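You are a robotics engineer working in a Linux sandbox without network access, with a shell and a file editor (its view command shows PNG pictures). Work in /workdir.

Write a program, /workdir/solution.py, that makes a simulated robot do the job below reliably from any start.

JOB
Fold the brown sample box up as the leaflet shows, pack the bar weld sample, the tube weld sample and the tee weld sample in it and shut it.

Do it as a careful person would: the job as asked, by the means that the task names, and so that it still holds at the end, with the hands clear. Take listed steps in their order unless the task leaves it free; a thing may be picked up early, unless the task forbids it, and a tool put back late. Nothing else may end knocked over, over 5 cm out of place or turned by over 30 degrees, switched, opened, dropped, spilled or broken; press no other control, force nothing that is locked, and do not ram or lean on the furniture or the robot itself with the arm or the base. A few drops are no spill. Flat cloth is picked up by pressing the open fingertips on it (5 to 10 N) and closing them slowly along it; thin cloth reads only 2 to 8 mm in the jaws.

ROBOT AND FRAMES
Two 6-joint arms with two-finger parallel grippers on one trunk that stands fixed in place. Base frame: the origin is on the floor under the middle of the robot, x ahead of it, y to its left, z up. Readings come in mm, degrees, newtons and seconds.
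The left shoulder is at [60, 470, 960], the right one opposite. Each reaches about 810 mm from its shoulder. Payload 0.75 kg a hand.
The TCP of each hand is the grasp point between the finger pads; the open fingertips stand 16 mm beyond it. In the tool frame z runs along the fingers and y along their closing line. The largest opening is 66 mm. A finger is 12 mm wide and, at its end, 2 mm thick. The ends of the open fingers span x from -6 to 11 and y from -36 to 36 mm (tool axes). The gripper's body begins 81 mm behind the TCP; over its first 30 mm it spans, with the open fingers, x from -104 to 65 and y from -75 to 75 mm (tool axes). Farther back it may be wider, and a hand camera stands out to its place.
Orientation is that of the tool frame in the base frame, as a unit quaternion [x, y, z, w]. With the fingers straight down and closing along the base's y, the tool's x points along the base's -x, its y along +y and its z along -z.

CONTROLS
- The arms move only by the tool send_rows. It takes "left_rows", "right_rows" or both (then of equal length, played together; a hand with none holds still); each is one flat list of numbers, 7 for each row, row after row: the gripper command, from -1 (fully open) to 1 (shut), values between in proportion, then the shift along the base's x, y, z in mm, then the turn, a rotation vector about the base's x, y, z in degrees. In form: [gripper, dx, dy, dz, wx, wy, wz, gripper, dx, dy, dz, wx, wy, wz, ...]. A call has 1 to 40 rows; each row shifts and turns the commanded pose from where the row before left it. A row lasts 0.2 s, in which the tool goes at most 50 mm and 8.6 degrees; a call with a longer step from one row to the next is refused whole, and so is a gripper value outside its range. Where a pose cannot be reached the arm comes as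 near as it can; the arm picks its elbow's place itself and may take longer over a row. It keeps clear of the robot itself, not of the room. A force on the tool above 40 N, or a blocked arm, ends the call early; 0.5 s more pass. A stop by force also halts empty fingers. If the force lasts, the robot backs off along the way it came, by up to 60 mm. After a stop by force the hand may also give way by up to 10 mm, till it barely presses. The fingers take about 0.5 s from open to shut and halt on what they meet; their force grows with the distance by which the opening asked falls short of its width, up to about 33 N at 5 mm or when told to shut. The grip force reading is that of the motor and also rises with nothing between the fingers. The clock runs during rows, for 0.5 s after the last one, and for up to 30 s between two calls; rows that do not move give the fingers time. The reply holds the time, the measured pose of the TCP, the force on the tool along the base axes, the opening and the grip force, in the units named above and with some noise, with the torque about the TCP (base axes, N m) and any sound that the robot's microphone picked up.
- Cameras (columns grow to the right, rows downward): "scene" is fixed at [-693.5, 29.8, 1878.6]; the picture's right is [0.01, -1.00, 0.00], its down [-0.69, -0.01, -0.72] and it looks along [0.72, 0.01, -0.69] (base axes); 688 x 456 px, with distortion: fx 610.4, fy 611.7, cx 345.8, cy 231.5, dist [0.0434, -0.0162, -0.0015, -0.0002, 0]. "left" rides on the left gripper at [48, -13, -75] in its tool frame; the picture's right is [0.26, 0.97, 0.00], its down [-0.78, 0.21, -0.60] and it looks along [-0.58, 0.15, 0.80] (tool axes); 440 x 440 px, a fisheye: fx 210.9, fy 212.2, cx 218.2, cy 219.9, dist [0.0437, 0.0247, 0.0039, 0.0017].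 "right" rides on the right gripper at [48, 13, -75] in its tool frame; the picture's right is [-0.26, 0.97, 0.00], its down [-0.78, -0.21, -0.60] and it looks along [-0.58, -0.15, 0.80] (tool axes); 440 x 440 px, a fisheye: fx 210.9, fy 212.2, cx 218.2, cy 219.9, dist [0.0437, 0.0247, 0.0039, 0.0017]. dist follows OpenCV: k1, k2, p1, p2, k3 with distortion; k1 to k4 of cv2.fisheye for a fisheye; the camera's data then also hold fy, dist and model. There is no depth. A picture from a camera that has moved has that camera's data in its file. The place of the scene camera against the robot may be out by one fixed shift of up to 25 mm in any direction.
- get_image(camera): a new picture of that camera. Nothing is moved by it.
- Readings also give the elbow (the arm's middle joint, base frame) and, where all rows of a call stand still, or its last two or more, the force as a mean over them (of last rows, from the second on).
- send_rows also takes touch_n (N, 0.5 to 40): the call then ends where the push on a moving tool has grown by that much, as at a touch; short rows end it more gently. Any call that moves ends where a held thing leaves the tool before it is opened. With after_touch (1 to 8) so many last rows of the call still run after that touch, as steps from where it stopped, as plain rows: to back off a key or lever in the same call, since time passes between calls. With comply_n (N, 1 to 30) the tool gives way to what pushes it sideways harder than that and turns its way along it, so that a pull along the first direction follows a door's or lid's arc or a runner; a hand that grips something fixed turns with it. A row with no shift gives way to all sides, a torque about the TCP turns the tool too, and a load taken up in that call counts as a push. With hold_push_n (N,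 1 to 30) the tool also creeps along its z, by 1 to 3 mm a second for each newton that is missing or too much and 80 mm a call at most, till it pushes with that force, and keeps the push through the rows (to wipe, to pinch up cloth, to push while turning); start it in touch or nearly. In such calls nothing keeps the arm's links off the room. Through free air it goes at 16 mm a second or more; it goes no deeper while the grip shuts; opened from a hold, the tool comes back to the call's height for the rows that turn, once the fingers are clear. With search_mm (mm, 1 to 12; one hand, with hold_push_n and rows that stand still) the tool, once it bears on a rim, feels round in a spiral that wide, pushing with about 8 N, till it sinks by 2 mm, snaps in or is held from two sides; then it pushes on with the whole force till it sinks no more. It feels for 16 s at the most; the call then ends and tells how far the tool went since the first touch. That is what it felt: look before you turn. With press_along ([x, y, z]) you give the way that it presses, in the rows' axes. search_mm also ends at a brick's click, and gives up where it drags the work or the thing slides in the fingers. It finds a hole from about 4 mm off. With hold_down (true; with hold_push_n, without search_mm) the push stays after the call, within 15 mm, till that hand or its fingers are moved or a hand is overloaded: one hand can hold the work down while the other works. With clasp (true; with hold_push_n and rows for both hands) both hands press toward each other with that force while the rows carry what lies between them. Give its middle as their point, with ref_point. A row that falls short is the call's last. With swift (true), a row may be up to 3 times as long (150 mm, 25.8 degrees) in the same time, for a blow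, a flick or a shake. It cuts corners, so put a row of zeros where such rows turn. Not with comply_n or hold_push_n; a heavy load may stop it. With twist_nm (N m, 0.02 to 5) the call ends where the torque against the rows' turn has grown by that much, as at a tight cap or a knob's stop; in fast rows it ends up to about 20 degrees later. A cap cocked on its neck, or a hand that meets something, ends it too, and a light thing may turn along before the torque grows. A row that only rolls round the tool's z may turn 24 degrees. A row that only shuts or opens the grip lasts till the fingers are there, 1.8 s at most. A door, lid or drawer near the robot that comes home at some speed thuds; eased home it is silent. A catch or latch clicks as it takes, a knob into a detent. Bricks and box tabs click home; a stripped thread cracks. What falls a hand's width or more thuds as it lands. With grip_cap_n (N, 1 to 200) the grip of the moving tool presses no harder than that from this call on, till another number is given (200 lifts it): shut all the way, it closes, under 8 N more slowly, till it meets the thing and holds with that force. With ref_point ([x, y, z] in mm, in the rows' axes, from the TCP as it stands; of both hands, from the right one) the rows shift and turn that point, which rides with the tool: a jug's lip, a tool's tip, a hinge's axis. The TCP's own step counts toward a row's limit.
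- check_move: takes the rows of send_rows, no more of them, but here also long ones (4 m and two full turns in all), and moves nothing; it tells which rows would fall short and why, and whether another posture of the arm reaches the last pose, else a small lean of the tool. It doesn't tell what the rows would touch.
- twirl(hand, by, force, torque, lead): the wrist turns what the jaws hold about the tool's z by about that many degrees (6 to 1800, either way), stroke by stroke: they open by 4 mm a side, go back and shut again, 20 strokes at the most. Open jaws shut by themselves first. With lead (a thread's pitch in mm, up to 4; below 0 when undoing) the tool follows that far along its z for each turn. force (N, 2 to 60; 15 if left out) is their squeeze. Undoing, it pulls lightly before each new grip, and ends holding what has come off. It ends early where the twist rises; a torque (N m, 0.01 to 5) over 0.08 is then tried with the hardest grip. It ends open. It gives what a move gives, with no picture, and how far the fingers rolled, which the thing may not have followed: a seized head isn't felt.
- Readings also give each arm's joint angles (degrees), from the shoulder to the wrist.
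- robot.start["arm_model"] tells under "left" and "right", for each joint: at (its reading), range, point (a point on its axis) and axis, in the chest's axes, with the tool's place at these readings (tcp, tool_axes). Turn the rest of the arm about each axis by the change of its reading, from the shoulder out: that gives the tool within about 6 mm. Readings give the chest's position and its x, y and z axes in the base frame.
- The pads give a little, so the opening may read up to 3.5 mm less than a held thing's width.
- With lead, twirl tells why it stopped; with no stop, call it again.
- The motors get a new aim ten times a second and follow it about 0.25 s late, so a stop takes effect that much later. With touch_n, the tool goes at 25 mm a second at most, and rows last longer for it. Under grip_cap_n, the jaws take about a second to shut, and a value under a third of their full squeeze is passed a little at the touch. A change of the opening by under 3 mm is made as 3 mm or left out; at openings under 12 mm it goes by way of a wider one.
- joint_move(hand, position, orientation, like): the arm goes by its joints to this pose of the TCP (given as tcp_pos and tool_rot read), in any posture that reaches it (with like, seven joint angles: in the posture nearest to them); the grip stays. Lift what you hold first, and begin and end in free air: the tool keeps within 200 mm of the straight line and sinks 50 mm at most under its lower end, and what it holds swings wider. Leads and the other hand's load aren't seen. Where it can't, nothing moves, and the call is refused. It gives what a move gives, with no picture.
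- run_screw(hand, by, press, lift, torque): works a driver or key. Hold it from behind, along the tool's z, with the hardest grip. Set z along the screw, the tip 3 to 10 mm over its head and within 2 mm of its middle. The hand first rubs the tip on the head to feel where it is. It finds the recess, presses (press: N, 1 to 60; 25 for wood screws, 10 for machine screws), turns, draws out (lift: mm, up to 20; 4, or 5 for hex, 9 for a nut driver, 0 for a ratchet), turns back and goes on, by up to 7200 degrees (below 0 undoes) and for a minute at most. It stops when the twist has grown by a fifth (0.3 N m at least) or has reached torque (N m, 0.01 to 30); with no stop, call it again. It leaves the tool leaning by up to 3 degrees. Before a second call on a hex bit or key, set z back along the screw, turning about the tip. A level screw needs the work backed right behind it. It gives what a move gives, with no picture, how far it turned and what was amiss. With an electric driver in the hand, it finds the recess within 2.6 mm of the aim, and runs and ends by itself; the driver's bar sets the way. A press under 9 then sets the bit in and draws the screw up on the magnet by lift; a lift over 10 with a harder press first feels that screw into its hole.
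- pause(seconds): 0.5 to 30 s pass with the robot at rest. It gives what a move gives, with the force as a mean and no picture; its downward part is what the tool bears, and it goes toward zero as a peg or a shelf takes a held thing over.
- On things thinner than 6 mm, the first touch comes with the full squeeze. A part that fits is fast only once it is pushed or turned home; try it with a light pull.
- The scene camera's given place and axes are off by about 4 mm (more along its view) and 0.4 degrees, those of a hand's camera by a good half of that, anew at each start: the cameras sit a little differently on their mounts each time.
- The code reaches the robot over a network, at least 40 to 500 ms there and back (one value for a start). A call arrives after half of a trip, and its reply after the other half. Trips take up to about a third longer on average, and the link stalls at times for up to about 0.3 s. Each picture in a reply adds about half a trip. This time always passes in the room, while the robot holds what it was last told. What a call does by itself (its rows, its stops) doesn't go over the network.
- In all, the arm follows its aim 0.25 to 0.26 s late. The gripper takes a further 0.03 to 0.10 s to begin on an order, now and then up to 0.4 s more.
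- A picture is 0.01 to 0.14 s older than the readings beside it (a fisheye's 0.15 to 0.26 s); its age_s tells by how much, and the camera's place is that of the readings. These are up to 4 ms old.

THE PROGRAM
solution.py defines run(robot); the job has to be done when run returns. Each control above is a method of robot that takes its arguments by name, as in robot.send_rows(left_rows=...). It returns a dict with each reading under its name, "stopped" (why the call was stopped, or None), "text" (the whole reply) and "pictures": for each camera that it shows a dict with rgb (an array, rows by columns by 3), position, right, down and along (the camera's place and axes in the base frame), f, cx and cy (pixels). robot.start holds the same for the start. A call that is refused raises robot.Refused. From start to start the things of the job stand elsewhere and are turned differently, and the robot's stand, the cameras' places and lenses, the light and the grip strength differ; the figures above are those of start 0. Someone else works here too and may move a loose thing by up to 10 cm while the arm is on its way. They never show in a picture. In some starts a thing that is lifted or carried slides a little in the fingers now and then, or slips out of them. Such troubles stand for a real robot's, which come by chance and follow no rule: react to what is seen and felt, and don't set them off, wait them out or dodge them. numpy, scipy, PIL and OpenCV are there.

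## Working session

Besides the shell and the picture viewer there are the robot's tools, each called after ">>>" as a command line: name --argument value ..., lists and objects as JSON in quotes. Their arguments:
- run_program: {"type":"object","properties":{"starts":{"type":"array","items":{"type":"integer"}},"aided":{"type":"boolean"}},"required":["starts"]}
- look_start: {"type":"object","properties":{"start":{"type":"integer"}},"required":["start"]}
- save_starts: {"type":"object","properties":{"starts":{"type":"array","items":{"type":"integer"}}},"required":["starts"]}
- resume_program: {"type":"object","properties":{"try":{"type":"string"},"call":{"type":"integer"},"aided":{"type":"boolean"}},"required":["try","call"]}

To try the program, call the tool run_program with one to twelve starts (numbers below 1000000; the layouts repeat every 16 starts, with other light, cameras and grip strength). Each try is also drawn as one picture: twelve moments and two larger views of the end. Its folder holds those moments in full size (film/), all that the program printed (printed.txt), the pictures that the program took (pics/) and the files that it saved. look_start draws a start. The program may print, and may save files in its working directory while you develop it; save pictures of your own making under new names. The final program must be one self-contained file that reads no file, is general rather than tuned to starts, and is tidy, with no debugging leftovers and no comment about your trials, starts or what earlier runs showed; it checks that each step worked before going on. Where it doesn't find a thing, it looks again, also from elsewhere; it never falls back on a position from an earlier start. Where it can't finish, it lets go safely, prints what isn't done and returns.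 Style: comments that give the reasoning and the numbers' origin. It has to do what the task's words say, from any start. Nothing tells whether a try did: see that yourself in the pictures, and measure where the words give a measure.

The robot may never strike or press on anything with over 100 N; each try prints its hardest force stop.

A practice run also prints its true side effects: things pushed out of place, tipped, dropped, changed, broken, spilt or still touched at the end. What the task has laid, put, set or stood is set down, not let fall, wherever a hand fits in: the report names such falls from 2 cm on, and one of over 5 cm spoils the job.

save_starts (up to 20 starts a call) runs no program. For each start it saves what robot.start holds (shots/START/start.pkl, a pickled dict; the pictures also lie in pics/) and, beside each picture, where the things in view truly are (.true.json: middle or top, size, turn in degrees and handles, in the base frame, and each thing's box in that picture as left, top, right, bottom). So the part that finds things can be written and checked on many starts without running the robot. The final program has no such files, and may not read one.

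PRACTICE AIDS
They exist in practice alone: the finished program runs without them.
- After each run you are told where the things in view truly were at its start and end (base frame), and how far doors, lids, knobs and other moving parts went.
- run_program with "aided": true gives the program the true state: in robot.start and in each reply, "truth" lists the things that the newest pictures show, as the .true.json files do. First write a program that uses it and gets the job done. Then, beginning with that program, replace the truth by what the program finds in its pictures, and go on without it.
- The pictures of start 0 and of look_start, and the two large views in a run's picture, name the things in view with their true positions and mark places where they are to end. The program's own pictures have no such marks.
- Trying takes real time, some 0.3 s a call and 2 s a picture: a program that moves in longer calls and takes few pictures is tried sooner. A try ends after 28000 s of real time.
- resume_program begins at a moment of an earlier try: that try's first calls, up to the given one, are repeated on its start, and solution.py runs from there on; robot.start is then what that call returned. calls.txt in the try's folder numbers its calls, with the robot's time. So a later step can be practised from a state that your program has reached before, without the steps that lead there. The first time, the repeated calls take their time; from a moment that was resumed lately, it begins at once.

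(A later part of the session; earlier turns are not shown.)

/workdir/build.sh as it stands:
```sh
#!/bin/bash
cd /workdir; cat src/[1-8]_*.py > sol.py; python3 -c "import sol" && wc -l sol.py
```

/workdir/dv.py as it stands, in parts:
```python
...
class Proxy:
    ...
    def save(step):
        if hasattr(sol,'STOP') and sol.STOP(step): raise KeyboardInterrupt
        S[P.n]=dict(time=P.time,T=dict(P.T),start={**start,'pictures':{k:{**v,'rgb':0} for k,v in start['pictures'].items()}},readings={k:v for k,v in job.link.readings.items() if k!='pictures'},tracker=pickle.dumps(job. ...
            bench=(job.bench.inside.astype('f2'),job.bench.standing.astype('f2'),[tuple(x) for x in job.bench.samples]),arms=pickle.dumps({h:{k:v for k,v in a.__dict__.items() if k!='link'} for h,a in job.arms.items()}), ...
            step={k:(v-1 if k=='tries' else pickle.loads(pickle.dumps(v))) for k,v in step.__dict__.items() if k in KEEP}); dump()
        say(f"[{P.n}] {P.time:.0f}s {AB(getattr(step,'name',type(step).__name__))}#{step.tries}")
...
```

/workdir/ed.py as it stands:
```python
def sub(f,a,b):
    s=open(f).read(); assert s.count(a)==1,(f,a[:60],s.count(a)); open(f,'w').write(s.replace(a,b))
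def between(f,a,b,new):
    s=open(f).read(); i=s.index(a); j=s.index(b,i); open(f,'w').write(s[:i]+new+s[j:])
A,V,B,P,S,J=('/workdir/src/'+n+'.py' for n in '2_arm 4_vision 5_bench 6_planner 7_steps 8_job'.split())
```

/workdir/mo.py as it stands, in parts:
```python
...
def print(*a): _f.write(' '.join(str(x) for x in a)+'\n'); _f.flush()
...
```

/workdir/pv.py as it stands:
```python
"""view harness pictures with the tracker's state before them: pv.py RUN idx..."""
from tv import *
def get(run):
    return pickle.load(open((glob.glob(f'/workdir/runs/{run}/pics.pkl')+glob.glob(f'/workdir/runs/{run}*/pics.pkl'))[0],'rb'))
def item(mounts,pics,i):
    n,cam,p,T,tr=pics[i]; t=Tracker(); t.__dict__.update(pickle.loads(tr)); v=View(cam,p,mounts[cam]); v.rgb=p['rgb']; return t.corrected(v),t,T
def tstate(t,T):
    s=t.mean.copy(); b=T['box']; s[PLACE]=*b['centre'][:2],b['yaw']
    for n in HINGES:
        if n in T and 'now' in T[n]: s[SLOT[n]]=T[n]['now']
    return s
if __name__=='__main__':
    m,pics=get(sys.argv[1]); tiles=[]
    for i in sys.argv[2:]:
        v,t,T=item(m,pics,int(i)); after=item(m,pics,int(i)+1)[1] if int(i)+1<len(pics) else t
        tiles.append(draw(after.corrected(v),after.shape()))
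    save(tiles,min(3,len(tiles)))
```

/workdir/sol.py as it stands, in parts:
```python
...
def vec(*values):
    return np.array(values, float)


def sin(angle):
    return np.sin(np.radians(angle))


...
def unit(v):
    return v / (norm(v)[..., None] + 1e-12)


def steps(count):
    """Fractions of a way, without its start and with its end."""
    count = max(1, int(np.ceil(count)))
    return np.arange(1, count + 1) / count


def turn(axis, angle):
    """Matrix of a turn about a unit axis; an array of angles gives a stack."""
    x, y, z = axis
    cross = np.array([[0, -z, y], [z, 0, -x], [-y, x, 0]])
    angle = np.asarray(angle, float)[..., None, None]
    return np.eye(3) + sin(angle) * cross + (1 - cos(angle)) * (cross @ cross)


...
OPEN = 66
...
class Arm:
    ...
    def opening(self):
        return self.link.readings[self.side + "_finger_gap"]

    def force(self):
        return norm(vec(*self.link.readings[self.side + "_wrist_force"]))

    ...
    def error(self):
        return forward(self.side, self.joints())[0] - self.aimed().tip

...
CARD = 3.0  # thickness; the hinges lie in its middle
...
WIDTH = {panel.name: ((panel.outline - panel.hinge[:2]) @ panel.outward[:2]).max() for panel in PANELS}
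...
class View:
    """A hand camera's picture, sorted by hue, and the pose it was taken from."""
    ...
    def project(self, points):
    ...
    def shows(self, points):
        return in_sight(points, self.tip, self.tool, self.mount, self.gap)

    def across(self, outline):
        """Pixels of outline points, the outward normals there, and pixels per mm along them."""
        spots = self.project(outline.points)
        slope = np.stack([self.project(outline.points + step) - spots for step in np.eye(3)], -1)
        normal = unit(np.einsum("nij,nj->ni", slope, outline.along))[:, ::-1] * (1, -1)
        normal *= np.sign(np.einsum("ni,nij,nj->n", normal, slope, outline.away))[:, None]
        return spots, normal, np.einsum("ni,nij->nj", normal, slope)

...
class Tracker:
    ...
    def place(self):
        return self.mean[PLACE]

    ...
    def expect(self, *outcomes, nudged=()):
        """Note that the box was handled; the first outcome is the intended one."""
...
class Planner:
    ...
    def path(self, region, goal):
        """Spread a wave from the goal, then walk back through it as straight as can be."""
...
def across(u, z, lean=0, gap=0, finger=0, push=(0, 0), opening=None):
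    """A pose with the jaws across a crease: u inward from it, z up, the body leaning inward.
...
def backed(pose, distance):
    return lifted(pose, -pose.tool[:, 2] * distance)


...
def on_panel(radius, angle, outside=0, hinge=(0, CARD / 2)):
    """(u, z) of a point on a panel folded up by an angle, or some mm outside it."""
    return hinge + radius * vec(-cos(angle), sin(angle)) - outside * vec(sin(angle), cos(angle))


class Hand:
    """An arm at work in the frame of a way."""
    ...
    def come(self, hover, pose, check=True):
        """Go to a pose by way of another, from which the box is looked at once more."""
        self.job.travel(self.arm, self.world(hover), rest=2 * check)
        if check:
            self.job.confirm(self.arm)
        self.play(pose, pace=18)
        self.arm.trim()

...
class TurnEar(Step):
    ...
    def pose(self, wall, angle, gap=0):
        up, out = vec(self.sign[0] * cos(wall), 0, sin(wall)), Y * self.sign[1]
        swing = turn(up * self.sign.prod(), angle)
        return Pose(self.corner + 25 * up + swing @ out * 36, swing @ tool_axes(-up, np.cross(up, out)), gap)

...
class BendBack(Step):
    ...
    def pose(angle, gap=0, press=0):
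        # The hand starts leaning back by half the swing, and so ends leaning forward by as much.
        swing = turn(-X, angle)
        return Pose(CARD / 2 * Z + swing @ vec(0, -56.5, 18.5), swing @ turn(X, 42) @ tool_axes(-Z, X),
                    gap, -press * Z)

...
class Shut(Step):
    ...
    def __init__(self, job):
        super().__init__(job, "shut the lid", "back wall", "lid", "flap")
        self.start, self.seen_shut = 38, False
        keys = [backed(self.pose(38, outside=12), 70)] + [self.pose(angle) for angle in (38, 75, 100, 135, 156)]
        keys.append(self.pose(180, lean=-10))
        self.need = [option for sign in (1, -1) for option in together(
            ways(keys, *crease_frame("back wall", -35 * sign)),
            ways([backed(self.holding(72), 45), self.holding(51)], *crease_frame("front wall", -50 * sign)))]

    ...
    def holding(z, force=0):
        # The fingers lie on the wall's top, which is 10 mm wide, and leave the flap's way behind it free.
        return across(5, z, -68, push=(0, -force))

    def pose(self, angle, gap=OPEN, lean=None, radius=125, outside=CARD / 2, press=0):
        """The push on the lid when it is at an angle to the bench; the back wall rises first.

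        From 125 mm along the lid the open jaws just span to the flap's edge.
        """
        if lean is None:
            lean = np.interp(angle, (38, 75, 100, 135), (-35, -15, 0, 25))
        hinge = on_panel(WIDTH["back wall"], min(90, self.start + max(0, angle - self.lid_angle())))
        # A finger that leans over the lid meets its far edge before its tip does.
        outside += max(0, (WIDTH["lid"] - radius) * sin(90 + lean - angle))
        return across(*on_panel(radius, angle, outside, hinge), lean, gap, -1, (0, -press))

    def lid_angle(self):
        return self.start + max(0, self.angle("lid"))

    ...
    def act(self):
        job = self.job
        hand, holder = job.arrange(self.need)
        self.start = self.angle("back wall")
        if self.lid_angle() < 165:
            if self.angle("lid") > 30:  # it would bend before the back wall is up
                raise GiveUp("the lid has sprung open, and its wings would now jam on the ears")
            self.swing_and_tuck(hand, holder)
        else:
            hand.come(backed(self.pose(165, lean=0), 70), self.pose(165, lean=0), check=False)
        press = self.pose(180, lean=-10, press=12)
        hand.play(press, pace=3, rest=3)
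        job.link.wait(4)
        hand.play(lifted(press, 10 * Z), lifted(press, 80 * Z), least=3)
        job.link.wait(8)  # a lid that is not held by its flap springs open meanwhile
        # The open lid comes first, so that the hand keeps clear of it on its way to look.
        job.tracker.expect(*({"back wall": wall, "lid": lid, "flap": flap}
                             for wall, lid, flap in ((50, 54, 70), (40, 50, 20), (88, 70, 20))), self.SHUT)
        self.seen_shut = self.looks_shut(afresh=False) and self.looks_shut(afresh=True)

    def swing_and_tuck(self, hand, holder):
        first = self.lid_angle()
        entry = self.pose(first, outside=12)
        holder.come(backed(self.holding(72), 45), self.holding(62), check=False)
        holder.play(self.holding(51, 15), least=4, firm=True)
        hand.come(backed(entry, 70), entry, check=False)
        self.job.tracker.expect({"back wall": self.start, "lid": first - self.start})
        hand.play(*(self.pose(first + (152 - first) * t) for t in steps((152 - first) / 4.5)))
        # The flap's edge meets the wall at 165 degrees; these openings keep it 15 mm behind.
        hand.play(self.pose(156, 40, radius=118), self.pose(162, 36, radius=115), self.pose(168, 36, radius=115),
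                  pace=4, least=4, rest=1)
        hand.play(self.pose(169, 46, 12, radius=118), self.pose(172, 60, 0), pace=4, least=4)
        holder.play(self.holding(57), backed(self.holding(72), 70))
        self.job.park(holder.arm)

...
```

View /workdir/v/a.png

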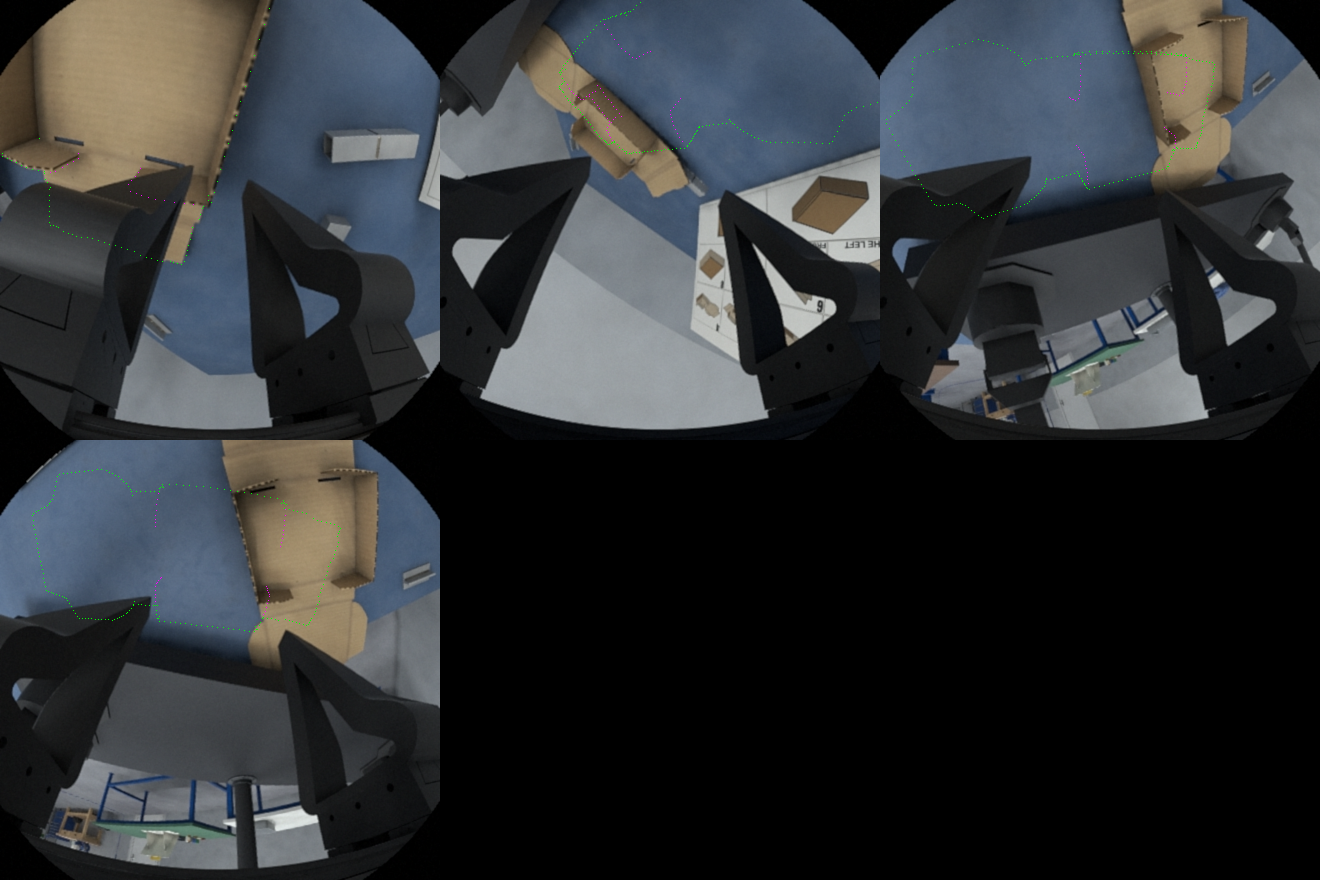

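```bash
cd /workdir; cat src/4_vision.py
```

```text
# ------------------------------------------------------------------ seeing

HUE_STEP = 0.37  # in log(red / blue) the card lies this far above grey, and the bench below


def pick_up(image, spots):
    """Values of an image at a 2-D array of pixel positions; 0 outside it."""
    if not spots.size:
        return np.zeros(spots.shape[:-1], np.float32)
    return cv2.remap(image, np.ascontiguousarray(spots, np.float32), None, cv2.INTER_LINEAR)


def twist(axis, through):
    """Spin and velocity of space per degree of a turn about an axis."""
    spin = np.radians(axis)
    return np.r_[spin, np.cross(through, spin)]


def camera_pose(picture):
    return vec(*picture["position"]), np.column_stack([picture[k] for k in ("right", "down", "along")])


def in_sight(points, tip, tool, mount, gap):
    """True where a hand's camera sees points past or between its own fingers."""
    eye, axes = mount
    sight = unit((points - tip[..., None, :]) @ tool - eye)
    past = sight @ unit(vec(-eye[2], 0, eye[0])) > 0.08
    # A line of sight has left the fingers at their tips, or 30 mm behind their middle.
    length = 1 / np.maximum(np.maximum(-sight[..., 0] / (eye[0] + 30), -sight[..., 2] / eye[2]), 1e-6)
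    between = abs(eye[1] + sight[..., 1] * length) < gap / 2 - 3
    return (past | between) & (sight @ axes[:, 2] > cos(55)) & (sight[..., 2] > cos(68))


class View:
    """A hand camera's picture, sorted by hue, and the pose it was taken from."""

    def __init__(self, side, picture, mount, gap=OPEN):
        self.side, self.mount, self.gap, self.dist = side, mount, gap, picture["dist"]
        self.focal, self.centre = vec(picture["f"], picture["fy"]), vec(picture["cx"], picture["cy"])
        eye, axes = camera_pose(picture)
        tool = axes @ mount[1].T
        self.joints = inverse(side, eye - tool @ mount[0], tool)
        self.correct(np.zeros(12))

        image = cv2.GaussianBlur(picture["rgb"].astype(np.float32), (0, 0), 0.7)
        self.grey, self.warmth = image.mean(2), image[..., 0] - image[..., 2]
        hue = np.log((image[..., 0] + 8) / (image[..., 2] + 8))
        # Take out the camera's colour cast: roughly by the dark grey fingers, then by card and bench.
        hue -= np.median(np.append(hue[250:][abs(self.grey[250:] - 47) < 27], 0))
        for _ in range(3):
            off = (hue - HUE_STEP * np.sign(hue))[self.grey > 50]
            hue -= np.median(np.append(off[abs(off) < 0.15], 0))
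        # kind is 1 on card, -1 on the blue bench, and 0 on what is grey or too dark to tell.
        self.kind = np.sign(hue) * (abs(hue) > HUE_STEP / 2) * (self.grey > 28)
        self.bench_grey = np.median(np.append(self.grey[self.kind < 0], 110))

    def correct(self, errors):
        """Apply the arm's six joint offsets and the six errors of the camera's mount."""
        self.tip, self.tool, axes, places = forward(self.side, self.joints + errors[:6])
        self.eye = self.tip + self.tool @ (self.mount[0] + errors[6:9])
        self.axes = self.tool @ turn_by(errors[9:]) @ self.mount[1]
        self.twists = np.array([twist(*joint) for joint in zip(axes, places)]
                               + [np.r_[0, 0, 0, axis] for axis in self.tool.T]
                               + [twist(axis, self.eye) for axis in self.tool.T])

    def project(self, points):
        ray = (points - self.eye.astype(points.dtype)) @ self.axes.astype(points.dtype)
        off_axis = norm(ray[..., :2]) + 1e-6
        angle = np.arctan2(off_axis, ray[..., 2])
        k1, k2, k3, k4 = map(float, self.dist)
        square = angle * angle
        scale = angle * (1 + square * (k1 + square * (k2 + square * (k3 + square * k4)))) / off_axis
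        return ray[..., :2] * scale[..., None] * self.focal.astype(ray.dtype) + self.centre.astype(ray.dtype)

    def shows(self, points):
        return in_sight(points, self.tip, self.tool, self.mount, self.gap)

    def across(self, outline):
        """Pixels of outline points, the outward normals there, and pixels per mm along them."""
        spots = self.project(outline.points)
        slope = np.stack([self.project(outline.points + step) - spots for step in np.eye(3)], -1)
        normal = unit(np.einsum("nij,nj->ni", slope, outline.along))[:, ::-1] * (1, -1)
        normal *= np.sign(np.einsum("ni,nij,nj->n", normal, slope, outline.away))[:, None]
        return spots, normal, np.einsum("ni,nij->nj", normal, slope)

    def find_edges(self, spots, normal, reach):
        """Pixels along each normal to the nearest step from card to bench, and if there is one."""
        ticks = np.arange(-reach - 3, reach + 3.1, 0.5)
        line = spots[:, None] + ticks[:, None] * normal[:, None]
        warmth, kind = pick_up(self.warmth, line), pick_up(self.kind, line)
        fall = warmth[:, 4:-8] - warmth[:, 8:-4]
        valid = (kind[:, 1:-11] > 0.5) & (kind[:, 11:-1] < -0.5)
        best = (fall * valid / (1 + abs(ticks[6:-6]) / reach / 4)).argmax(1)
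        rows, inner = np.arange(len(best)), best.clip(1, fall.shape[1] - 2)
        a, b, c = (fall[rows, inner + k] for k in (-1, 0, 1))
        between = np.clip((c - a) / np.maximum(2 * (2 * b - a - c), 1e-6), -1, 1)
        return ticks[inner + 6] + 0.5 * between, valid[rows, best] & (b > 8)

    def judge(self, shape):
        """Counts of outline points borne out and belied, and a score for inner edges."""
        outline = shape.outline(self.eye)
        step = outline.away * 0.012 * norm(outline.points - self.eye)[:, None]
        spots = self.project(np.stack([outline.points - step, outline.points + step]))
        (inside, outside), grey = pick_up(self.kind, spots), pick_up(self.grey, spots) + 10
        known = (abs(inside) > 0.5) & (abs(outside) > 0.5)
        fits = (inside > 0.5) & (np.where(outline.on_bench, -outside, outside) > 0.5)
        # Card in front of card shows only by its shading; 15 % counts as a clear step.
        shading = np.minimum(abs(np.log(grey[0] / grey[1])) / 0.15, 1) - 0.35
        return ((fits & outline.on_bench).sum(), (known & ~fits).sum(),
                0.7 * shading[fits & ~outline.on_bench].sum())

    def score(self, shape):
        hits, misses, shading = self.judge(shape)
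        return hits - misses + shading

    def stray_card(self, shape):
        """How much of the box shows outside a convex shape, as a share of that shape's picture."""
        hull = np.zeros(self.kind.shape, np.uint8)
        cv2.fillConvexPoly(hull, cv2.convexHull(np.round(self.project(shape.cloud())).astype(np.int32)), 1)
        labels = ndimage.label(self.kind > 0.5)[0]
        box = np.isin(labels, labels[hull > 0]) & (labels > 0)
        return (box & (ndimage.maximum_filter(hull, 9) == 0)).sum() / max(hull.sum(), 1)


# The tracker's state: per arm six joint offsets and six mount errors, then the
# box's x, y, z (the bench top) and yaw, then the crease angles.
ERRORS = {"left": slice(0, 12), "right": slice(12, 24)}
ORIGIN, YAW, ANGLES = slice(24, 27), 27, slice(28, None)
PLACE = [24, 25, YAW]
SLOT = {name: 28 + index for index, name in enumerate(HINGES)}
BENCH_HEIGHT = 740  # a work bench's; only the first guess

# Spreads to begin with, from the stated 2 to 6 degrees at the hand and 2 mm at the mount.
ARM_SPREAD = vec(1.2, 1, 1, 2, 2, 2, 2, 2, 2, 0.3, 0.3, 0.3)
# What differs from picture to picture: the camera's pose, and a bias of all edges in pixels.
JITTER = vec(0.4, 0.4, 0.4, 0.1, 0.1, 0.1, 0.3)


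def shape_of(state):
    return Shape(dict(zip(HINGES, state[ANGLES])), state[ORIGIN], state[YAW])


class Tracker:
    """A Kalman filter for the box and the arms' errors, fed with the card's outline."""

    def __init__(self):
        self.mean = np.zeros(28 + len(HINGES))
        self.mean[ORIGIN][2] = BENCH_HEIGHT
        self.cov = np.diag(np.r_[ARM_SPREAD, ARM_SPREAD, 50, 50, 6, 15, [0.3] * len(HINGES)] ** 2)
        self.outcomes = [{}]  # ways the last action may have left the creases
        self.locked = {}      # creases that can no longer move

    def shape(self):
        return shape_of(self.mean)

    def angles(self):
        return dict(zip(HINGES, self.mean[ANGLES]))

    def place(self):
        return self.mean[PLACE]

    def height(self):
        return self.mean[ORIGIN][2]

    def corrected(self, view):
        view.correct(self.mean[ERRORS[view.side]])
        return view

    def may_have_moved(self, by=30):
        self.cov[PLACE, PLACE] += (vec(1, 1, 0.3) * by) ** 2

    def expect(self, *outcomes, nudged=()):
        """Note that the box was handled; the first outcome is the intended one."""
        self.may_have_moved()
        self.outcomes = list(outcomes) or self.outcomes
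        for name, slot in SLOT.items():
            self.mean[slot] = self.outcomes[0].get(name, self.mean[slot])
            if name not in self.locked and (name in nudged or abs(self.mean[slot]) > 3):
                self.cov[slot, slot] += (3 if name in nudged else 0.8) ** 2

    def assume(self, angles, spread):
        """Take angles as known to within a spread, so that they need no search."""
        slots = [SLOT[name] for name in angles]
        self.mean[slots], self.outcomes = list(angles.values()), [{}]
        self.cov[slots], self.cov[:, slots] = 0, 0
        self.cov[slots, slots] = spread ** 2

    def lock(self, angles):
        self.locked = angles
        self.assume(angles, 0.3)

    def doubt(self, names):
        """Have the next view search for some creases afresh."""
        if not self.outcomes[0]:
            self.outcomes = [{name: self.mean[SLOT[name]] for name in names if name not in self.locked}]

    def wobble(self):
        """How far the points of the box's cloud may be out, for the doubt about its creases."""
        state = self.mean.copy()
        state[ANGLES] -= np.sqrt(self.cov.diagonal()[ANGLES]) + [15 * (name in self.outcomes[0]) for name in HINGES]
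        return shape_of(state).cloud() - self.shape().cloud()

    def slide(self, view, state, reach):
        """Shift and turn the box on a grid till its outline lies between card and bench."""
        outline = shape_of(state).outline(view.eye)
        points, away = outline.points[outline.on_bench][::2], outline.away[outline.on_bench][::2]
        pitch = max(6, reach / 10)
        pairs = np.r_[points - away * pitch, points + away * pitch]
        weights = np.repeat([1, -1], len(points))
        kind = cv2.GaussianBlur(view.kind, (0, 0), pitch / 3)
        # Turning about the middle of the view keeps turn and shift apart.
        pivot = view.eye + view.tool[:, 2] * (state[ORIGIN][2] - view.eye[2]) / view.tool[2, 2]
        ticks = pitch * np.arange(-round(reach / pitch), round(reach / pitch) + 1)
        shifts = np.array([(x, y, 0) for x in ticks for y in ticks], np.float32)
        trials = []
        for angle in ticks[abs(ticks) <= reach / 2] / 2:
            turned = ((pairs - pivot) @ turn(Z, angle).T + pivot).astype(np.float32)
            score = pick_up(kind, view.project(turned + shifts[:, None])) @ weights
            score -= (norm(shifts) + 4 * abs(angle)) * 2 / reach
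            trials.append((score.max(), angle, score.argmax()))
        _, angle, best = max(trials)
        state = state.copy()
        state[ORIGIN] = turn(Z, angle) @ (state[ORIGIN] - pivot) + pivot + shifts[best]
        state[YAW] += angle
        return state

    def swing(self, view, state, name):
        """Try one crease at all angles, in steps of 3 mm at its far edge, and keep the best."""
        lever = {"back wall": 240, "lid": 190, "front wall": 90}.get(name, 55)
        angles = np.arange(0, 125, np.degrees(3 / lever))
        angles = angles[abs(angles - state[SLOT[name]]) < 9000 / lever]
        trial, scores = state.copy(), []
        for angle in angles:
            trial[SLOT[name]] = angle
            scores.append(view.score(shape_of(trial)) - abs(angle - state[SLOT[name]]) / 15)
        return angles[np.argmax(scores)]

    def refine(self, view, guess, mean, cov, reaches):
        """Robust Gauss-Newton fit to the edges found within each reach, in pixels."""
        n, errors = len(mean), ERRORS[view.side]
        certainty = np.diag(np.r_[np.zeros(n), JITTER ** -2])
        certainty[:n, :n] = np.linalg.inv(cov)
        prior, state = np.r_[mean, np.zeros(7)], np.r_[guess, np.zeros(7)]
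        for reach in reaches:
            view.correct(state[errors] + np.r_[np.zeros(6), state[n:n + 6]])
            shape = shape_of(state[:n])
            outline = shape.outline(view.eye)
            spots, normal, gain = view.across(outline)
            offset, found = view.find_edges(spots, normal, reach)
            offset, found = offset - state[-1], found & outline.on_bench
            # Every unknown moves the edge points by a twist, so one product gives the slopes.
            lever = np.c_[np.cross(outline.points, gain), gain]
            hinges = np.array([twist(axes @ np.cross(panel.outward, Z), axes @ panel.hinge + shift)
                               for panel, axes, shift in zip(PANELS, shape.axes, shape.shifts)][1:])
            slopes = np.zeros((len(offset), n + 7))
            slopes[:, errors] = -lever @ view.twists.T
            slopes[:, ORIGIN], slopes[:, YAW] = gain, lever @ twist(Z, state[ORIGIN])
            slopes[:, 28:n] = lever @ hinges.T * MOVED_BY[outline.owners]
            slopes[:, n:-1], slopes[:, -1] = slopes[:, errors][:, 6:], 1
            step = np.zeros(n + 7)
            for scale in (reach / 2, reach / 3, reach / 4, reach / 4):
                weighted = slopes.T * found / (1 + ((offset - slopes @ step) / scale) ** 2)
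                total = certainty + weighted @ slopes
                step = np.linalg.solve(total, certainty @ (prior - state) + weighted @ offset)
            state += step
        return state[:n], np.linalg.inv(total)[:n, :n]

    def fit(self, view, outcome, reach):
        """State and spread that explain a view, starting from one outcome."""
        mean, cov = self.mean.copy(), self.cov.copy()
        slots = [SLOT[name] for name in outcome]
        mean[slots] = list(outcome.values())
        cov[slots], cov[:, slots] = 0, 0
        cov[slots, slots] = 15 ** 2
        state = self.slide(self.corrected(view), mean, reach)
        state = self.refine(view, state, mean, cov, (10, 7, 4))[0]
        state[slots] = mean[slots]
        for name in list(outcome) * min(2, len(outcome)):
            state[SLOT[name]] = mean[SLOT[name]] = self.swing(view, state, name)
        cov[slots, slots] = 4 ** 2
        state, spread = self.refine(view, state, mean, cov, (5, 3, 2.5))
        surprise = (state - mean) @ np.linalg.solve(cov, state - mean)
        return view.score(shape_of(state)), view.judge(shape_of(state)), surprise, state, spread

    def observe(self, view, reach=55):
        """Update from a view; False, and no change, if the model does not explain it."""
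        fits = [self.fit(view, outcome, reach) for outcome in self.outcomes]
        _, (hits, misses, _), surprise, state, spread = max(fits, key=lambda fit: fit[0])
        good = hits >= 30 and misses <= 0.2 * hits and surprise < 80
        if good:
            self.mean, self.cov, self.outcomes = state, spread, [{}]
        self.corrected(view)
        return good

    def confirm(self, view):
        """A small update from a close view; False if it plainly shows something else."""
        self.may_have_moved(2)
        state, spread = self.refine(view, self.mean, self.mean, self.cov, (8, 5, 3))
        hits, misses, _ = view.judge(shape_of(state))
        if hits >= 15 and misses <= 0.3 * hits:
            self.mean, self.cov = state, spread
        return misses <= 8 + 0.5 * hits

    def find_blank(self, views):
        """Match the flat outline to the views that show most card, and start from the best."""
        cell, half = 8, 45
        grid = bench_grid(cell, self.height(), margin=360)
        plans = [pick_up(view.kind, view.project(grid)) for view in views]
        flat = np.mgrid[-half:half + 1, -half:half + 1].transpose(1, 2, 0) * cell
        trials = []
        for index in np.argsort([-(plan > 0.5).sum() for plan in plans])[:3]:
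            matches = []
            for yaw in range(-180, 180, 8):
                spot = np.clip(flat @ turn(Z, yaw)[:2, :2] - CHART_ORIGIN, 0, (319, 539)).astype(int)
                card = CHART[spot[..., 1], spot[..., 0]] >= 0
                template = 2.0 * card - ndimage.maximum_filter(card, 7)
                match = cv2.matchTemplate(plans[index], template.astype(np.float32), cv2.TM_CCORR)
                i, j = np.unravel_index(match.argmax(), match.shape)
                matches.append((match[i, j], *grid[i + half, j + half, :2], yaw))
            # The blank is nearly alike at both ends, so the other way round is tried too.
            best = max(matches)
            for match in (best, max(m for m in matches if abs(wrap(m[3] - best[3])) > 90)):
                self.mean[PLACE] = match[1:]
                trials.append((self.fit(views[index], {}, 40)[0], index, match[1:]))
        _, index, self.mean[PLACE] = max(trials)
        return self.observe(views[index], 40) and views[index]
```

```bash
cd /workdir; sed -n 75,200p src/3_box.py; cat > /tmp/t4.py <<'E'
import sys; sys.path.insert(0,'/workdir')
from pv import *
tiles=[]
for run in ('061_start0','061_start3','061_start6'):
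    m,pics=get(run)
    for i in range(len(pics)):
        n,cam,p,T,tr=pics[i]; v=View(cam,p,m[cam]); pt=np.array([[(0,0,650.)]])
        d=unit(pt[0,0]-v.eye)
        if v.shows(pt).all() and v.eye[2]<1000 and v.eye[0]>350 and len(tiles)<6 and (not tiles or i-last>4 or i<last):
            im=p['rgb'].copy(); im=np.clip((im/255.)**.6*255,0,255).astype('u1').copy(); last=i
            for z in (0,200,400,600,740):
                for r in (60,120):
                    c=np.array([[(r*cos(a),r*sin(a),z) for a in range(0,360,20)]],float)
                    for q in v.project(c)[0]: cv2.circle(im,(int(q[0]),int(q[1])),1,(255,0,0) if r==60 else (0,255,0),-1)
            tiles.append(im)
print(len(tiles)); save(tiles,3)
E
python3 /tmp/t4.py
```

```text
    """Points about 40 mm apart that stand for the whole card in collision checks."""
    points, _, owners = mark_edges(40, 0)
    inner = np.array([(x, y, CARD / 2) for x in (-45, 0, 45) for y in (-40, 0, 40, 170, 210, 250)])
    points = np.r_[points, inner]
    owners = np.r_[owners, np.where(inner[:, 1] < 100, INDEX["floor"], INDEX["lid"])]
    kept = np.unique(np.round(points[:, :2] / 22), axis=0, return_index=True)[1]
    return points[kept], owners[kept]


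CHART = chart_blank()
EDGE_POINTS, EDGE_NORMALS, EDGE_OWNERS = mark_edges(9, 3)
FACE_POINTS, FACE_OWNERS = mark_faces()
MOVED_BY = np.array([[hinge in lineage(panel.name) for hinge in HINGES] for panel in PANELS])

# Points where the card's outline shows from some eye.  along follows the edge,
# away leaves the card at right angles to the line of sight, and on_bench tells
# the edges that have no other panel behind them.
Outline = namedtuple("Outline", "points along away owners on_bench")


class Shape:
    """The blank with its creases at given angles, standing at a given place."""

    def __init__(self, angles, origin=np.zeros(3), yaw=0):
        self.axes, self.shifts = [turn(Z, yaw)], [origin]
        for panel in PANELS[1:]:
            axes, shift = self.axes[INDEX[panel.parent]], self.shifts[INDEX[panel.parent]]
            fold = turn((panel.outward[1], -panel.outward[0], 0), angles[panel.name])
            self.axes.append(axes @ fold)
            self.shifts.append(shift + axes @ (panel.hinge - fold @ panel.hinge))
        self.axes, self.shifts = np.array(self.axes), np.array(self.shifts)

    def directions(self, flat, owners):
        return np.einsum("...ij,...j", self.axes[owners], flat)

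    def points(self, flat, owners):
        return self.directions(flat, owners) + self.shifts[owners]

    def cloud(self):
        return self.points(FACE_POINTS, FACE_OWNERS)

    def crossings(self, eye, points):
        """For each sight line and panel, how far along it they cross (1 at the point)."""
        start = np.einsum("kji,kj->ki", self.axes, eye - self.shifts)
        way = np.einsum("kji,nj->nki", self.axes, points - eye)
        depth = (CARD / 2 - start[:, 2]) / np.where(abs(way[..., 2]) < 1e-6, 1e-6, way[..., 2])
        spot = start[:, :2] + depth[..., None] * way[..., :2] - CHART_ORIGIN + 0.5
        spot = np.clip(spot, 0, (319, 539)).astype(int)
        crossed = (CHART[spot[..., 1], spot[..., 0]] == np.arange(len(PANELS))) & (depth > 0)
        return np.where(crossed, depth, np.inf)

    def outline(self, eye):
        owners = EDGE_OWNERS
        middle, outward = self.points(EDGE_POINTS, owners), self.directions(EDGE_NORMALS, owners)
        face = self.axes[owners, :, 2]
        # The cut edge has two rims; the outline is the one where exactly one of
        # the adjoining surfaces faces the eye.
        sight = middle - eye
        rim = -np.sign((sight * face).sum(1) * (sight * outward).sum(1))[:, None] * face
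        points, along = middle + rim * CARD / 2, np.cross(outward, face)
        away = unit(np.cross(along, sight))
        away *= np.sign((away * (outward + rim)).sum(1))[:, None]
        # Look 0.012 rad (2.5 pixels) past the edge for other card.
        depth = self.crossings(eye, points + away * 0.012 * norm(sight)[:, None]).min(1)
        seen = (depth > 1 + 8 / norm(sight)) & (norm(np.cross(along, unit(sight))) > 0.3)
        return Outline(points[seen], along[seen], away[seen], owners[seen], np.isinf(depth[seen]))

6
```

View /workdir/v/a.png

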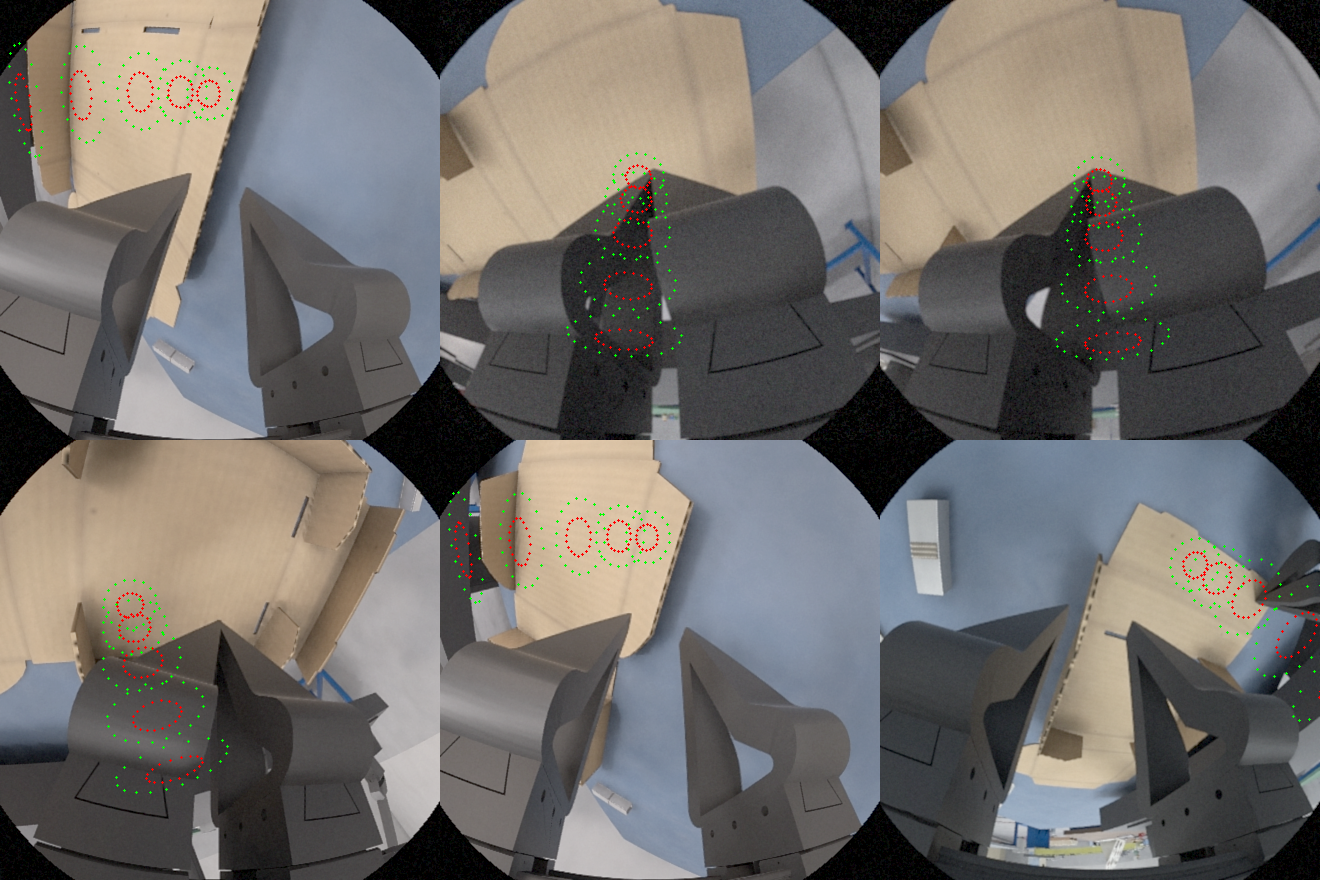

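```bash
cd /workdir; cat > e1.py <<'E'
from ed import *
between(S,'    def pose(self, angle, gap=OPEN, lean=None, radius=125','    def lid_angle(self)','''    def pose(self, angle, gap=OPEN, lean=None, radius=None, outside=CARD / 2, press=0):
        """The push on the lid when it is at an angle to the bench; the back wall rises first."""
        if lean is None:
            # From 150 degrees on the jaws slant by 30 to the lid, which sets the inner tip
            # on the flap's face.  Any steeper, and they would squeeze it edge-on.
            lean = np.interp(angle, (38, 75, 100, 152, 180), (-35, -15, 0, 0, 30))
        if radius is None:
            radius = np.interp(angle, (135, 152), (125, 110))  # the open jaws just span the flap
        hinge = on_panel(WIDTH["back wall"], min(90, self.start + max(0, angle - self.lid_angle())))
        # A finger that leans over the lid meets its far edge before its tip does.
        outside += max(0, (WIDTH["lid"] - radius) * sin(90 + lean - angle))
        return across(*on_panel(radius, angle, outside, hinge), lean, gap, -1, (0, -press))

''')
between(S,"        # The flap's edge meets the wall at 165 degrees","        holder.play(self.holding(57)",'''        # The flap's edge comes level with the wall's top at 165 degrees.  An opening of 40 mm
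        # holds it 15 mm behind the wall; should it land on top all the same, the hand stays high.
        for gap in (40, 35, 30):
            hand.play(self.pose(155, 54), self.pose(157, gap), pace=4, least=4, rest=1)
            hand.play(self.pose(163, gap), self.pose(170, gap), pace=4, rest=2)
            if hand.arm.error()[2] < 5:
                break
            hand.play(self.pose(155, gap + 8), pace=6)
        hand.play(self.pose(171, 52, 12), self.pose(173, 60, 0), pace=4, least=4)
''')
sub(S,'''            hand.come(backed(self.pose(165, lean=0), 70), self.pose(165, lean=0), check=False)
        press = self.pose(180, lean=-10, press=12)''','''            hand.come(backed(self.pose(165, lean=0), 70), self.pose(165, lean=0), check=False)
        press = self.pose(180, lean=-10, radius=120, press=12)''')
sub(S,'''for angle in (38, 75, 100, 135, 156)]
        keys.append(self.pose(180, lean=-10))''','''for angle in (38, 75, 100, 135, 152)]
        keys += [self.pose(170, 40), self.pose(180, lean=-10)]''')
sub(S,"hand.come(backed(entry, 70), entry, check=False)\n        self.job.tracker.expect({\"back wall\": self.start","hand.come(backed(entry, 70), entry, check=False)\n        self.job.tracker.expect({\"back wall\": self.start")
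E
python3 e1.py; ./build.sh; echo 061_start5 > cfg.txt; cat > tweak.py <<'E'
_p=Hand.play
def play(s,*poses,**k):
    st=job.steps[0]
    if isinstance(st,Shut) and len(poses)<=3 and k.get('pace')==4:
        for i,p in enumerate(poses):
            _p(s,p,**k); T=P.T; b=T['box']; B=turn(Z,b['yaw']); loc=lambda n:(vec(*T[n]['centre'])-b['centre'])@B
            say('  tuck',P.n,f"g{s.arm.opening()} e{','.join('%.0f'%x for x in s.arm.error()@B)} F{s.arm.force():.0f} lid{T['lid']['now']:.0f} flap{T['flap']['now']:.0f}",loc('lid').round(),loc('flap').round(),P.place())
    else: _p(s,*poses,**k)
Hand.play=play
E
python3 fk.py 5 | cut -c1-600; grep -n "^549 " runs/061_start5/calls.txt; cat solution.py
```

```text
2292 sol.py
5 947s 373c cpu22 |ls >l(459,434,-24) l34 l12 |rs l26 >l(373,319,21) l33 |lbe >l(393,226,-17) lr33 |rbe >l(384,258,-10) lr35 |lfe lr3 |rfe lr32 |iw l62 l23 |fw l62 |L >l(415,136,-8) rl39 |lw l32 >l(377,279,-29) l32 |rw l37 >l(417,149,25) l33 |f l23 l13 |B >l(432,210,-3) l33 |P >l(384,94,-17) r41 r39 r42 |S lr40 !The box is folded, packed and shut.
549:549 1087.7 s get_image
import sys; sys.path.insert(0,'/workdir')
def run(robot):
    import dv; dv.run(robot)
```

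>>> resume_program --try "061_start5" --call 549 --aided true

```text
start 5: the program ran to its end; ended at 1181 s after 37 calls; force stops 0; side effects: none; picture: runs/062_start5/film.png
truly, at the start (base frame, mm): brown sample box middle [324.0, 59.0, 741.0], turned -24.0 degrees; bar weld sample middle [313.0, -291.0, 748.0], turned -168.0 degrees; brown sample box inside top [325.0, 60.0, 743.0], turned -24.0 degrees; tube weld sample middle [298.0, -203.0, 750.0], turned 168.0 degrees; tee weld sample middle [554.0, -235.0, 750.0], turned 178.0 degrees; brown sample box left side middle [218.0, 106.0, 741.0], turned to 0.0 degrees (shut 90.0, open 0.0); brown sample box right front ear middle [386.0, -87.0, 741.0], turned to -0.0 degrees (shut 90.0, open 0.0); brown sample box front wall middle [281.0, -38.0, 741.0], turned to -0.0 degrees (shut 90.0, open 0.0); brown sample box back wall middle [367.0, 155.0, 741.0], turned to -0.0 degrees (shut 90.0, open 0.0); brown sample box left front ear middle [175.0, 7.0, 741.0], turned to -0.0 degrees (shut 90.0, open 0.0); brown sample box wall top middle [270.0, -63.0, 741.0], turned to -0.0 degrees (shut 90.0, open 0.0); brown sample box left back ear middle [261.0, 202.0, 741.0], turned to 0.0 degrees (shut 90.0, open 0.0); brown sample box inner wall middle [259.0, -88.0, 741.0], turned to 0.0 degrees (shut 90.0, open 0.0); brown sample box right side middle [430.0, 12.0, 741.0], turned to 0.0 degrees (shut 90.0, open 0.0); brown sample box right back ear middle [472.0, 108.0, 741.0], turned to 0.0 degrees (shut 90.0, open 0.0); brown sample box lid middle [408.0, 247.0, 741.0], turned to 0.0 degrees (shut 90.0, open 0.0)
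truly, at the end (base frame, mm): brown sample box inside top [389.0, 80.0, 743.0], turned -22.0 degrees
truly, parts that move: brown sample box left side turns from 90 (shut) to 0 (open) degrees: 0 at the start, 0 to 147.6 on the way, 89.6 at the end; brown sample box right front ear turns from 90 (shut) to 0 (open) degrees: -0 at the start, -22.4 to 138.9 on the way, 89.6 at the end; brown sample box front wall turns from 90 (shut) to 0 (open) degrees: -0 at the start, -2.6 to 90.6 on the way, 89.4 at the end; brown sample box back wall turns from 90 (shut) to 0 (open) degrees: -0 at the start, -1.9 to 90.1 on the way, 87.5 at the end; brown sample box left front ear turns from 90 (shut) to 0 (open) degrees: -0 at the start, -26.6 to 147.6 on the way, 89.6 at the end; brown sample box wall top turns from 90 (shut) to 0 (open) degrees: -0 at the start, -0.5 to 89.8 on the way, 85.7 at the end; brown sample box left back ear turns from 90 (shut) to 0 (open) degrees: 0 at the start, -27 to 147.9 on the way, 89.4 at the end; brown sample box inner wall turns from 90 (shut) to 0 (open) degrees: 0 at the start, 0 to 146.1 on the way, 93.4 at the end
The box is folded, packed and shut.
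```

```bash
cd /workdir; ./o 062_start5 trace | cut -c1-200 | grep -v "trim"
```

```text
== 062_start5
# resume ('/workdir/runs/061_start5/states.pkl', 549) 1087.6 1087.7
# [549] 1088s Shut#1
#  hands [('l', '-35,82,0', 1), ('r', '50,-82,0', 1)] 37
550 travel:2033 r e1,-1,-1 F1,1,3 g0.0 ls=89 rfe=90 fw=89 bw=37 lfe=90 wt=88 lbe=85 iw=91 rs=89 rbe=85 rw=87 flap=66 lw=86 @=387,109,-10 bar=436,104,751,81 tub=343,117,753,80 tee=390,109,753,-100 lea=
551 come:1232 r e-2,-0,-2 F-5,-8,5 g0.0 
553 swing_and_tuck:1785 r e-1,-0,0 F-6,-8,25 g0.0 fw=91
554 travel:2033 l e-0,1,3 F1,1,4 g65.7 @=387,110,-10 tub=343,118,753,80
555 come:1232 l e1,1,2 F2,1,4 g65.7 
557 swing_and_tuck:1788 l e-0,-1,0 F1,0,5 g65.7 lid=63 bar=436,105,751,81
558 swing_and_tuck:1792 l e-1,-1,-1 F-9,9,0 g54.5 lid=68 flap=71
#   tuck 558 g54.5 e-1,-1,-1 F13 lid68 flap71 [-0. 12. 79.] [  1. -72.  94.] [387. 110. -10.]
559 swing_and_tuck:1792 l e-1,-4,-0 F-8,8,2 g40.9 lid=74 flap=84 tee=390,110,753,-100
#   tuck 559 g40.9 e-1,-4,-0 F12 lid74 flap84 [ 1. 14. 75.] [  0. -66.  84.] [387. 110. -10.]
560 swing_and_tuck:1793 l e-2,-4,-0 F-8,10,2 g40.6 lid=79 flap=86 lw=88
#   tuck 560 g40.6 e-2,-4,-0 F13 lid79 flap86 [ 0. 11. 68.] [  1. -69.  70.] [387. 110. -10.]
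561 swing_and_tuck:1793 l e-2,-4,13 F-11,11,17 g42.2 lid=76 flap=89
#   tuck 561 g42.2 e-2,-4,13 F23 lid76 flap89 [ 0.  9. 69.] [  0. -70.  70.] [387. 110. -10.]
562 swing_and_tuck:1796 l e-1,-2,-2 F9,-10,-3 g48.2 lid=73 flap=73
563 swing_and_tuck:1792 l e-2,1,-2 F-9,11,2 g54.5 flap=68
#   tuck 563 g54.5 e-2,1,-2 F14 lid73 flap68 [ 0. 15. 77.] [  1. -69.  92.] [387. 110. -10.]
564 swing_and_tuck:1792 l e-2,-7,1 F3,-5,5 g35.6 flap=87
#   tuck 564 g35.6 e-2,-7,1 F8 lid74 flap87 [ 1. 14. 75.] [  0. -65.  83.] [387. 110. -10.]
565 swing_and_tuck:1793 l e-2,-7,0 F-8,8,2 g35.6 lid=80 flap=91
#   tuck 565 g35.6 e-2,-7,0 F11 lid80 flap91 [ 0. 11. 68.] [  1. -67.  68.] [387. 110. -10.]
566 swing_and_tuck:1793 l e-2,-5,12 F-11,11,15 g37.3 @=388,110,-10
#   tuck 566 g37.3 e-2,-5,12 F21 lid79 flap91 [-1. 11. 68.] [ -0. -67.  68.] [388. 110. -10.]
567 swing_and_tuck:1796 l e-2,-3,-2 F10,-12,-3 g43.6 lid=73 flap=79
568 swing_and_tuck:1792 l e-2,0,-3 F-10,11,0 g54.8 flap=67
#   tuck 568 g54.8 e-2,0,-3 F15 lid73 flap67 [-1. 15. 77.] [  0. -70.  92.] [388. 110. -10.]
569 swing_and_tuck:1792 l e-2,-10,-2 F4,-7,4 g31.4 lid=76 flap=96 @=388,111,-10
#   tuck 569 g31.4 e-2,-10,-2 F9 lid76 flap96 [-0. 12. 73.] [  0. -64.  79.] [388. 111. -10.]
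570 swing_and_tuck:1793 l e-2,-9,1 F-7,6,2 g31.0 lid=80 flap=100 tub=343,119,753,80
#   tuck 570 g31.0 e-2,-9,1 F9 lid80 flap100 [ 0. 10. 68.] [  0. -65.  67.] [388. 111. -10.]
571 swing_and_tuck:1793 l e-2,-9,0 F-7,7,3 g31.0 lid=86 bar=436,106,751,81 tee=391,110,753,-100
#   tuck 571 g31.0 e-2,-9,0 F10 lid86 flap100 [-0.  8. 59.] [ -0. -67.  50.] [388. 111. -10.]
572 swing_and_tuck:1797 l e-0,1,-2 F11,-13,-2 g51.8 flap=92
#   tuck 572 g51.8 e-0,1,-2 F17 lid86 flap92 [-0.  8. 58.] [ -0. -69.  48.] [388. 111. -10.]
573 swing_and_tuck:1797 l e1,1,-1 F11,-11,-3 g61.1 lid=88 tee=391,111,753,-100
#   tuck 573 g61.1 e1,1,-1 F16 lid88 flap91 [-0.  8. 56.] [  0. -70.  43.] [388. 111. -10.]
574 swing_and_tuck:1798 r e-1,-1,-8 F7,13,-14 g0.0 fw=89 lid=92 flap=102 @=387,57,-26t10 bar=431,42,777,64 tub=346,79,767,63 tee=388,59,773,-116
575 travel:2033 r e0,-1,-0 F0,1,-4 g66.0 wt=86 lbe=89 iw=93 lid=84 flap=92 @=388,78,-22 bar=435,53,751,63 tub=342,95,753,63 tee=391,73,753,-116
576 act:1772 l e-2,6,-4 F5,-5,8 g65.0 bw=90 lid=92 flap=87
577 act:1773 
578 act:1774 l e1,3,-4 F-0,0,-6 g65.0 lid=94 flap=85
579 act:1775 
580 travel:2033 l e1,2,1 F-1,1,-8 g65.0 bw=88 rbe=89
581 view_of:2093 pic0 
#   look 581 @388,78,-22 e-6,-1,0 bw=88(+3) lid=94(-11) flap=85(-16)
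582 travel:2033 l e2,3,-1 F10,1,-2 g65.0 
583 view_of:2093 pic1 
#   look 583 @388,78,-22 e-6,-3,-0 bw=88(+3) lid=94(-7) flap=85(-23)
584 travel:2033 l e0,-1,-1 F-15,9,-7 g65.0 
585 view_of:2093 pic2 
#   look 585 @388,78,-22 e-5,-1,0 bw=88(+3) lid=94(-7) flap=85(-24)
# ! 585 The box is folded, packed and shut.
586 travel:2033 l e1,1,1 F6,5,4 g65.0 
# end 586 1181s cpu5 ls=90 rfe=90 fw=89 bw=88 lfe=90 wt=86 lbe=89 iw=93 rs=90 rbe=89 lid=94 rw=88 flap=85 lw=88
```

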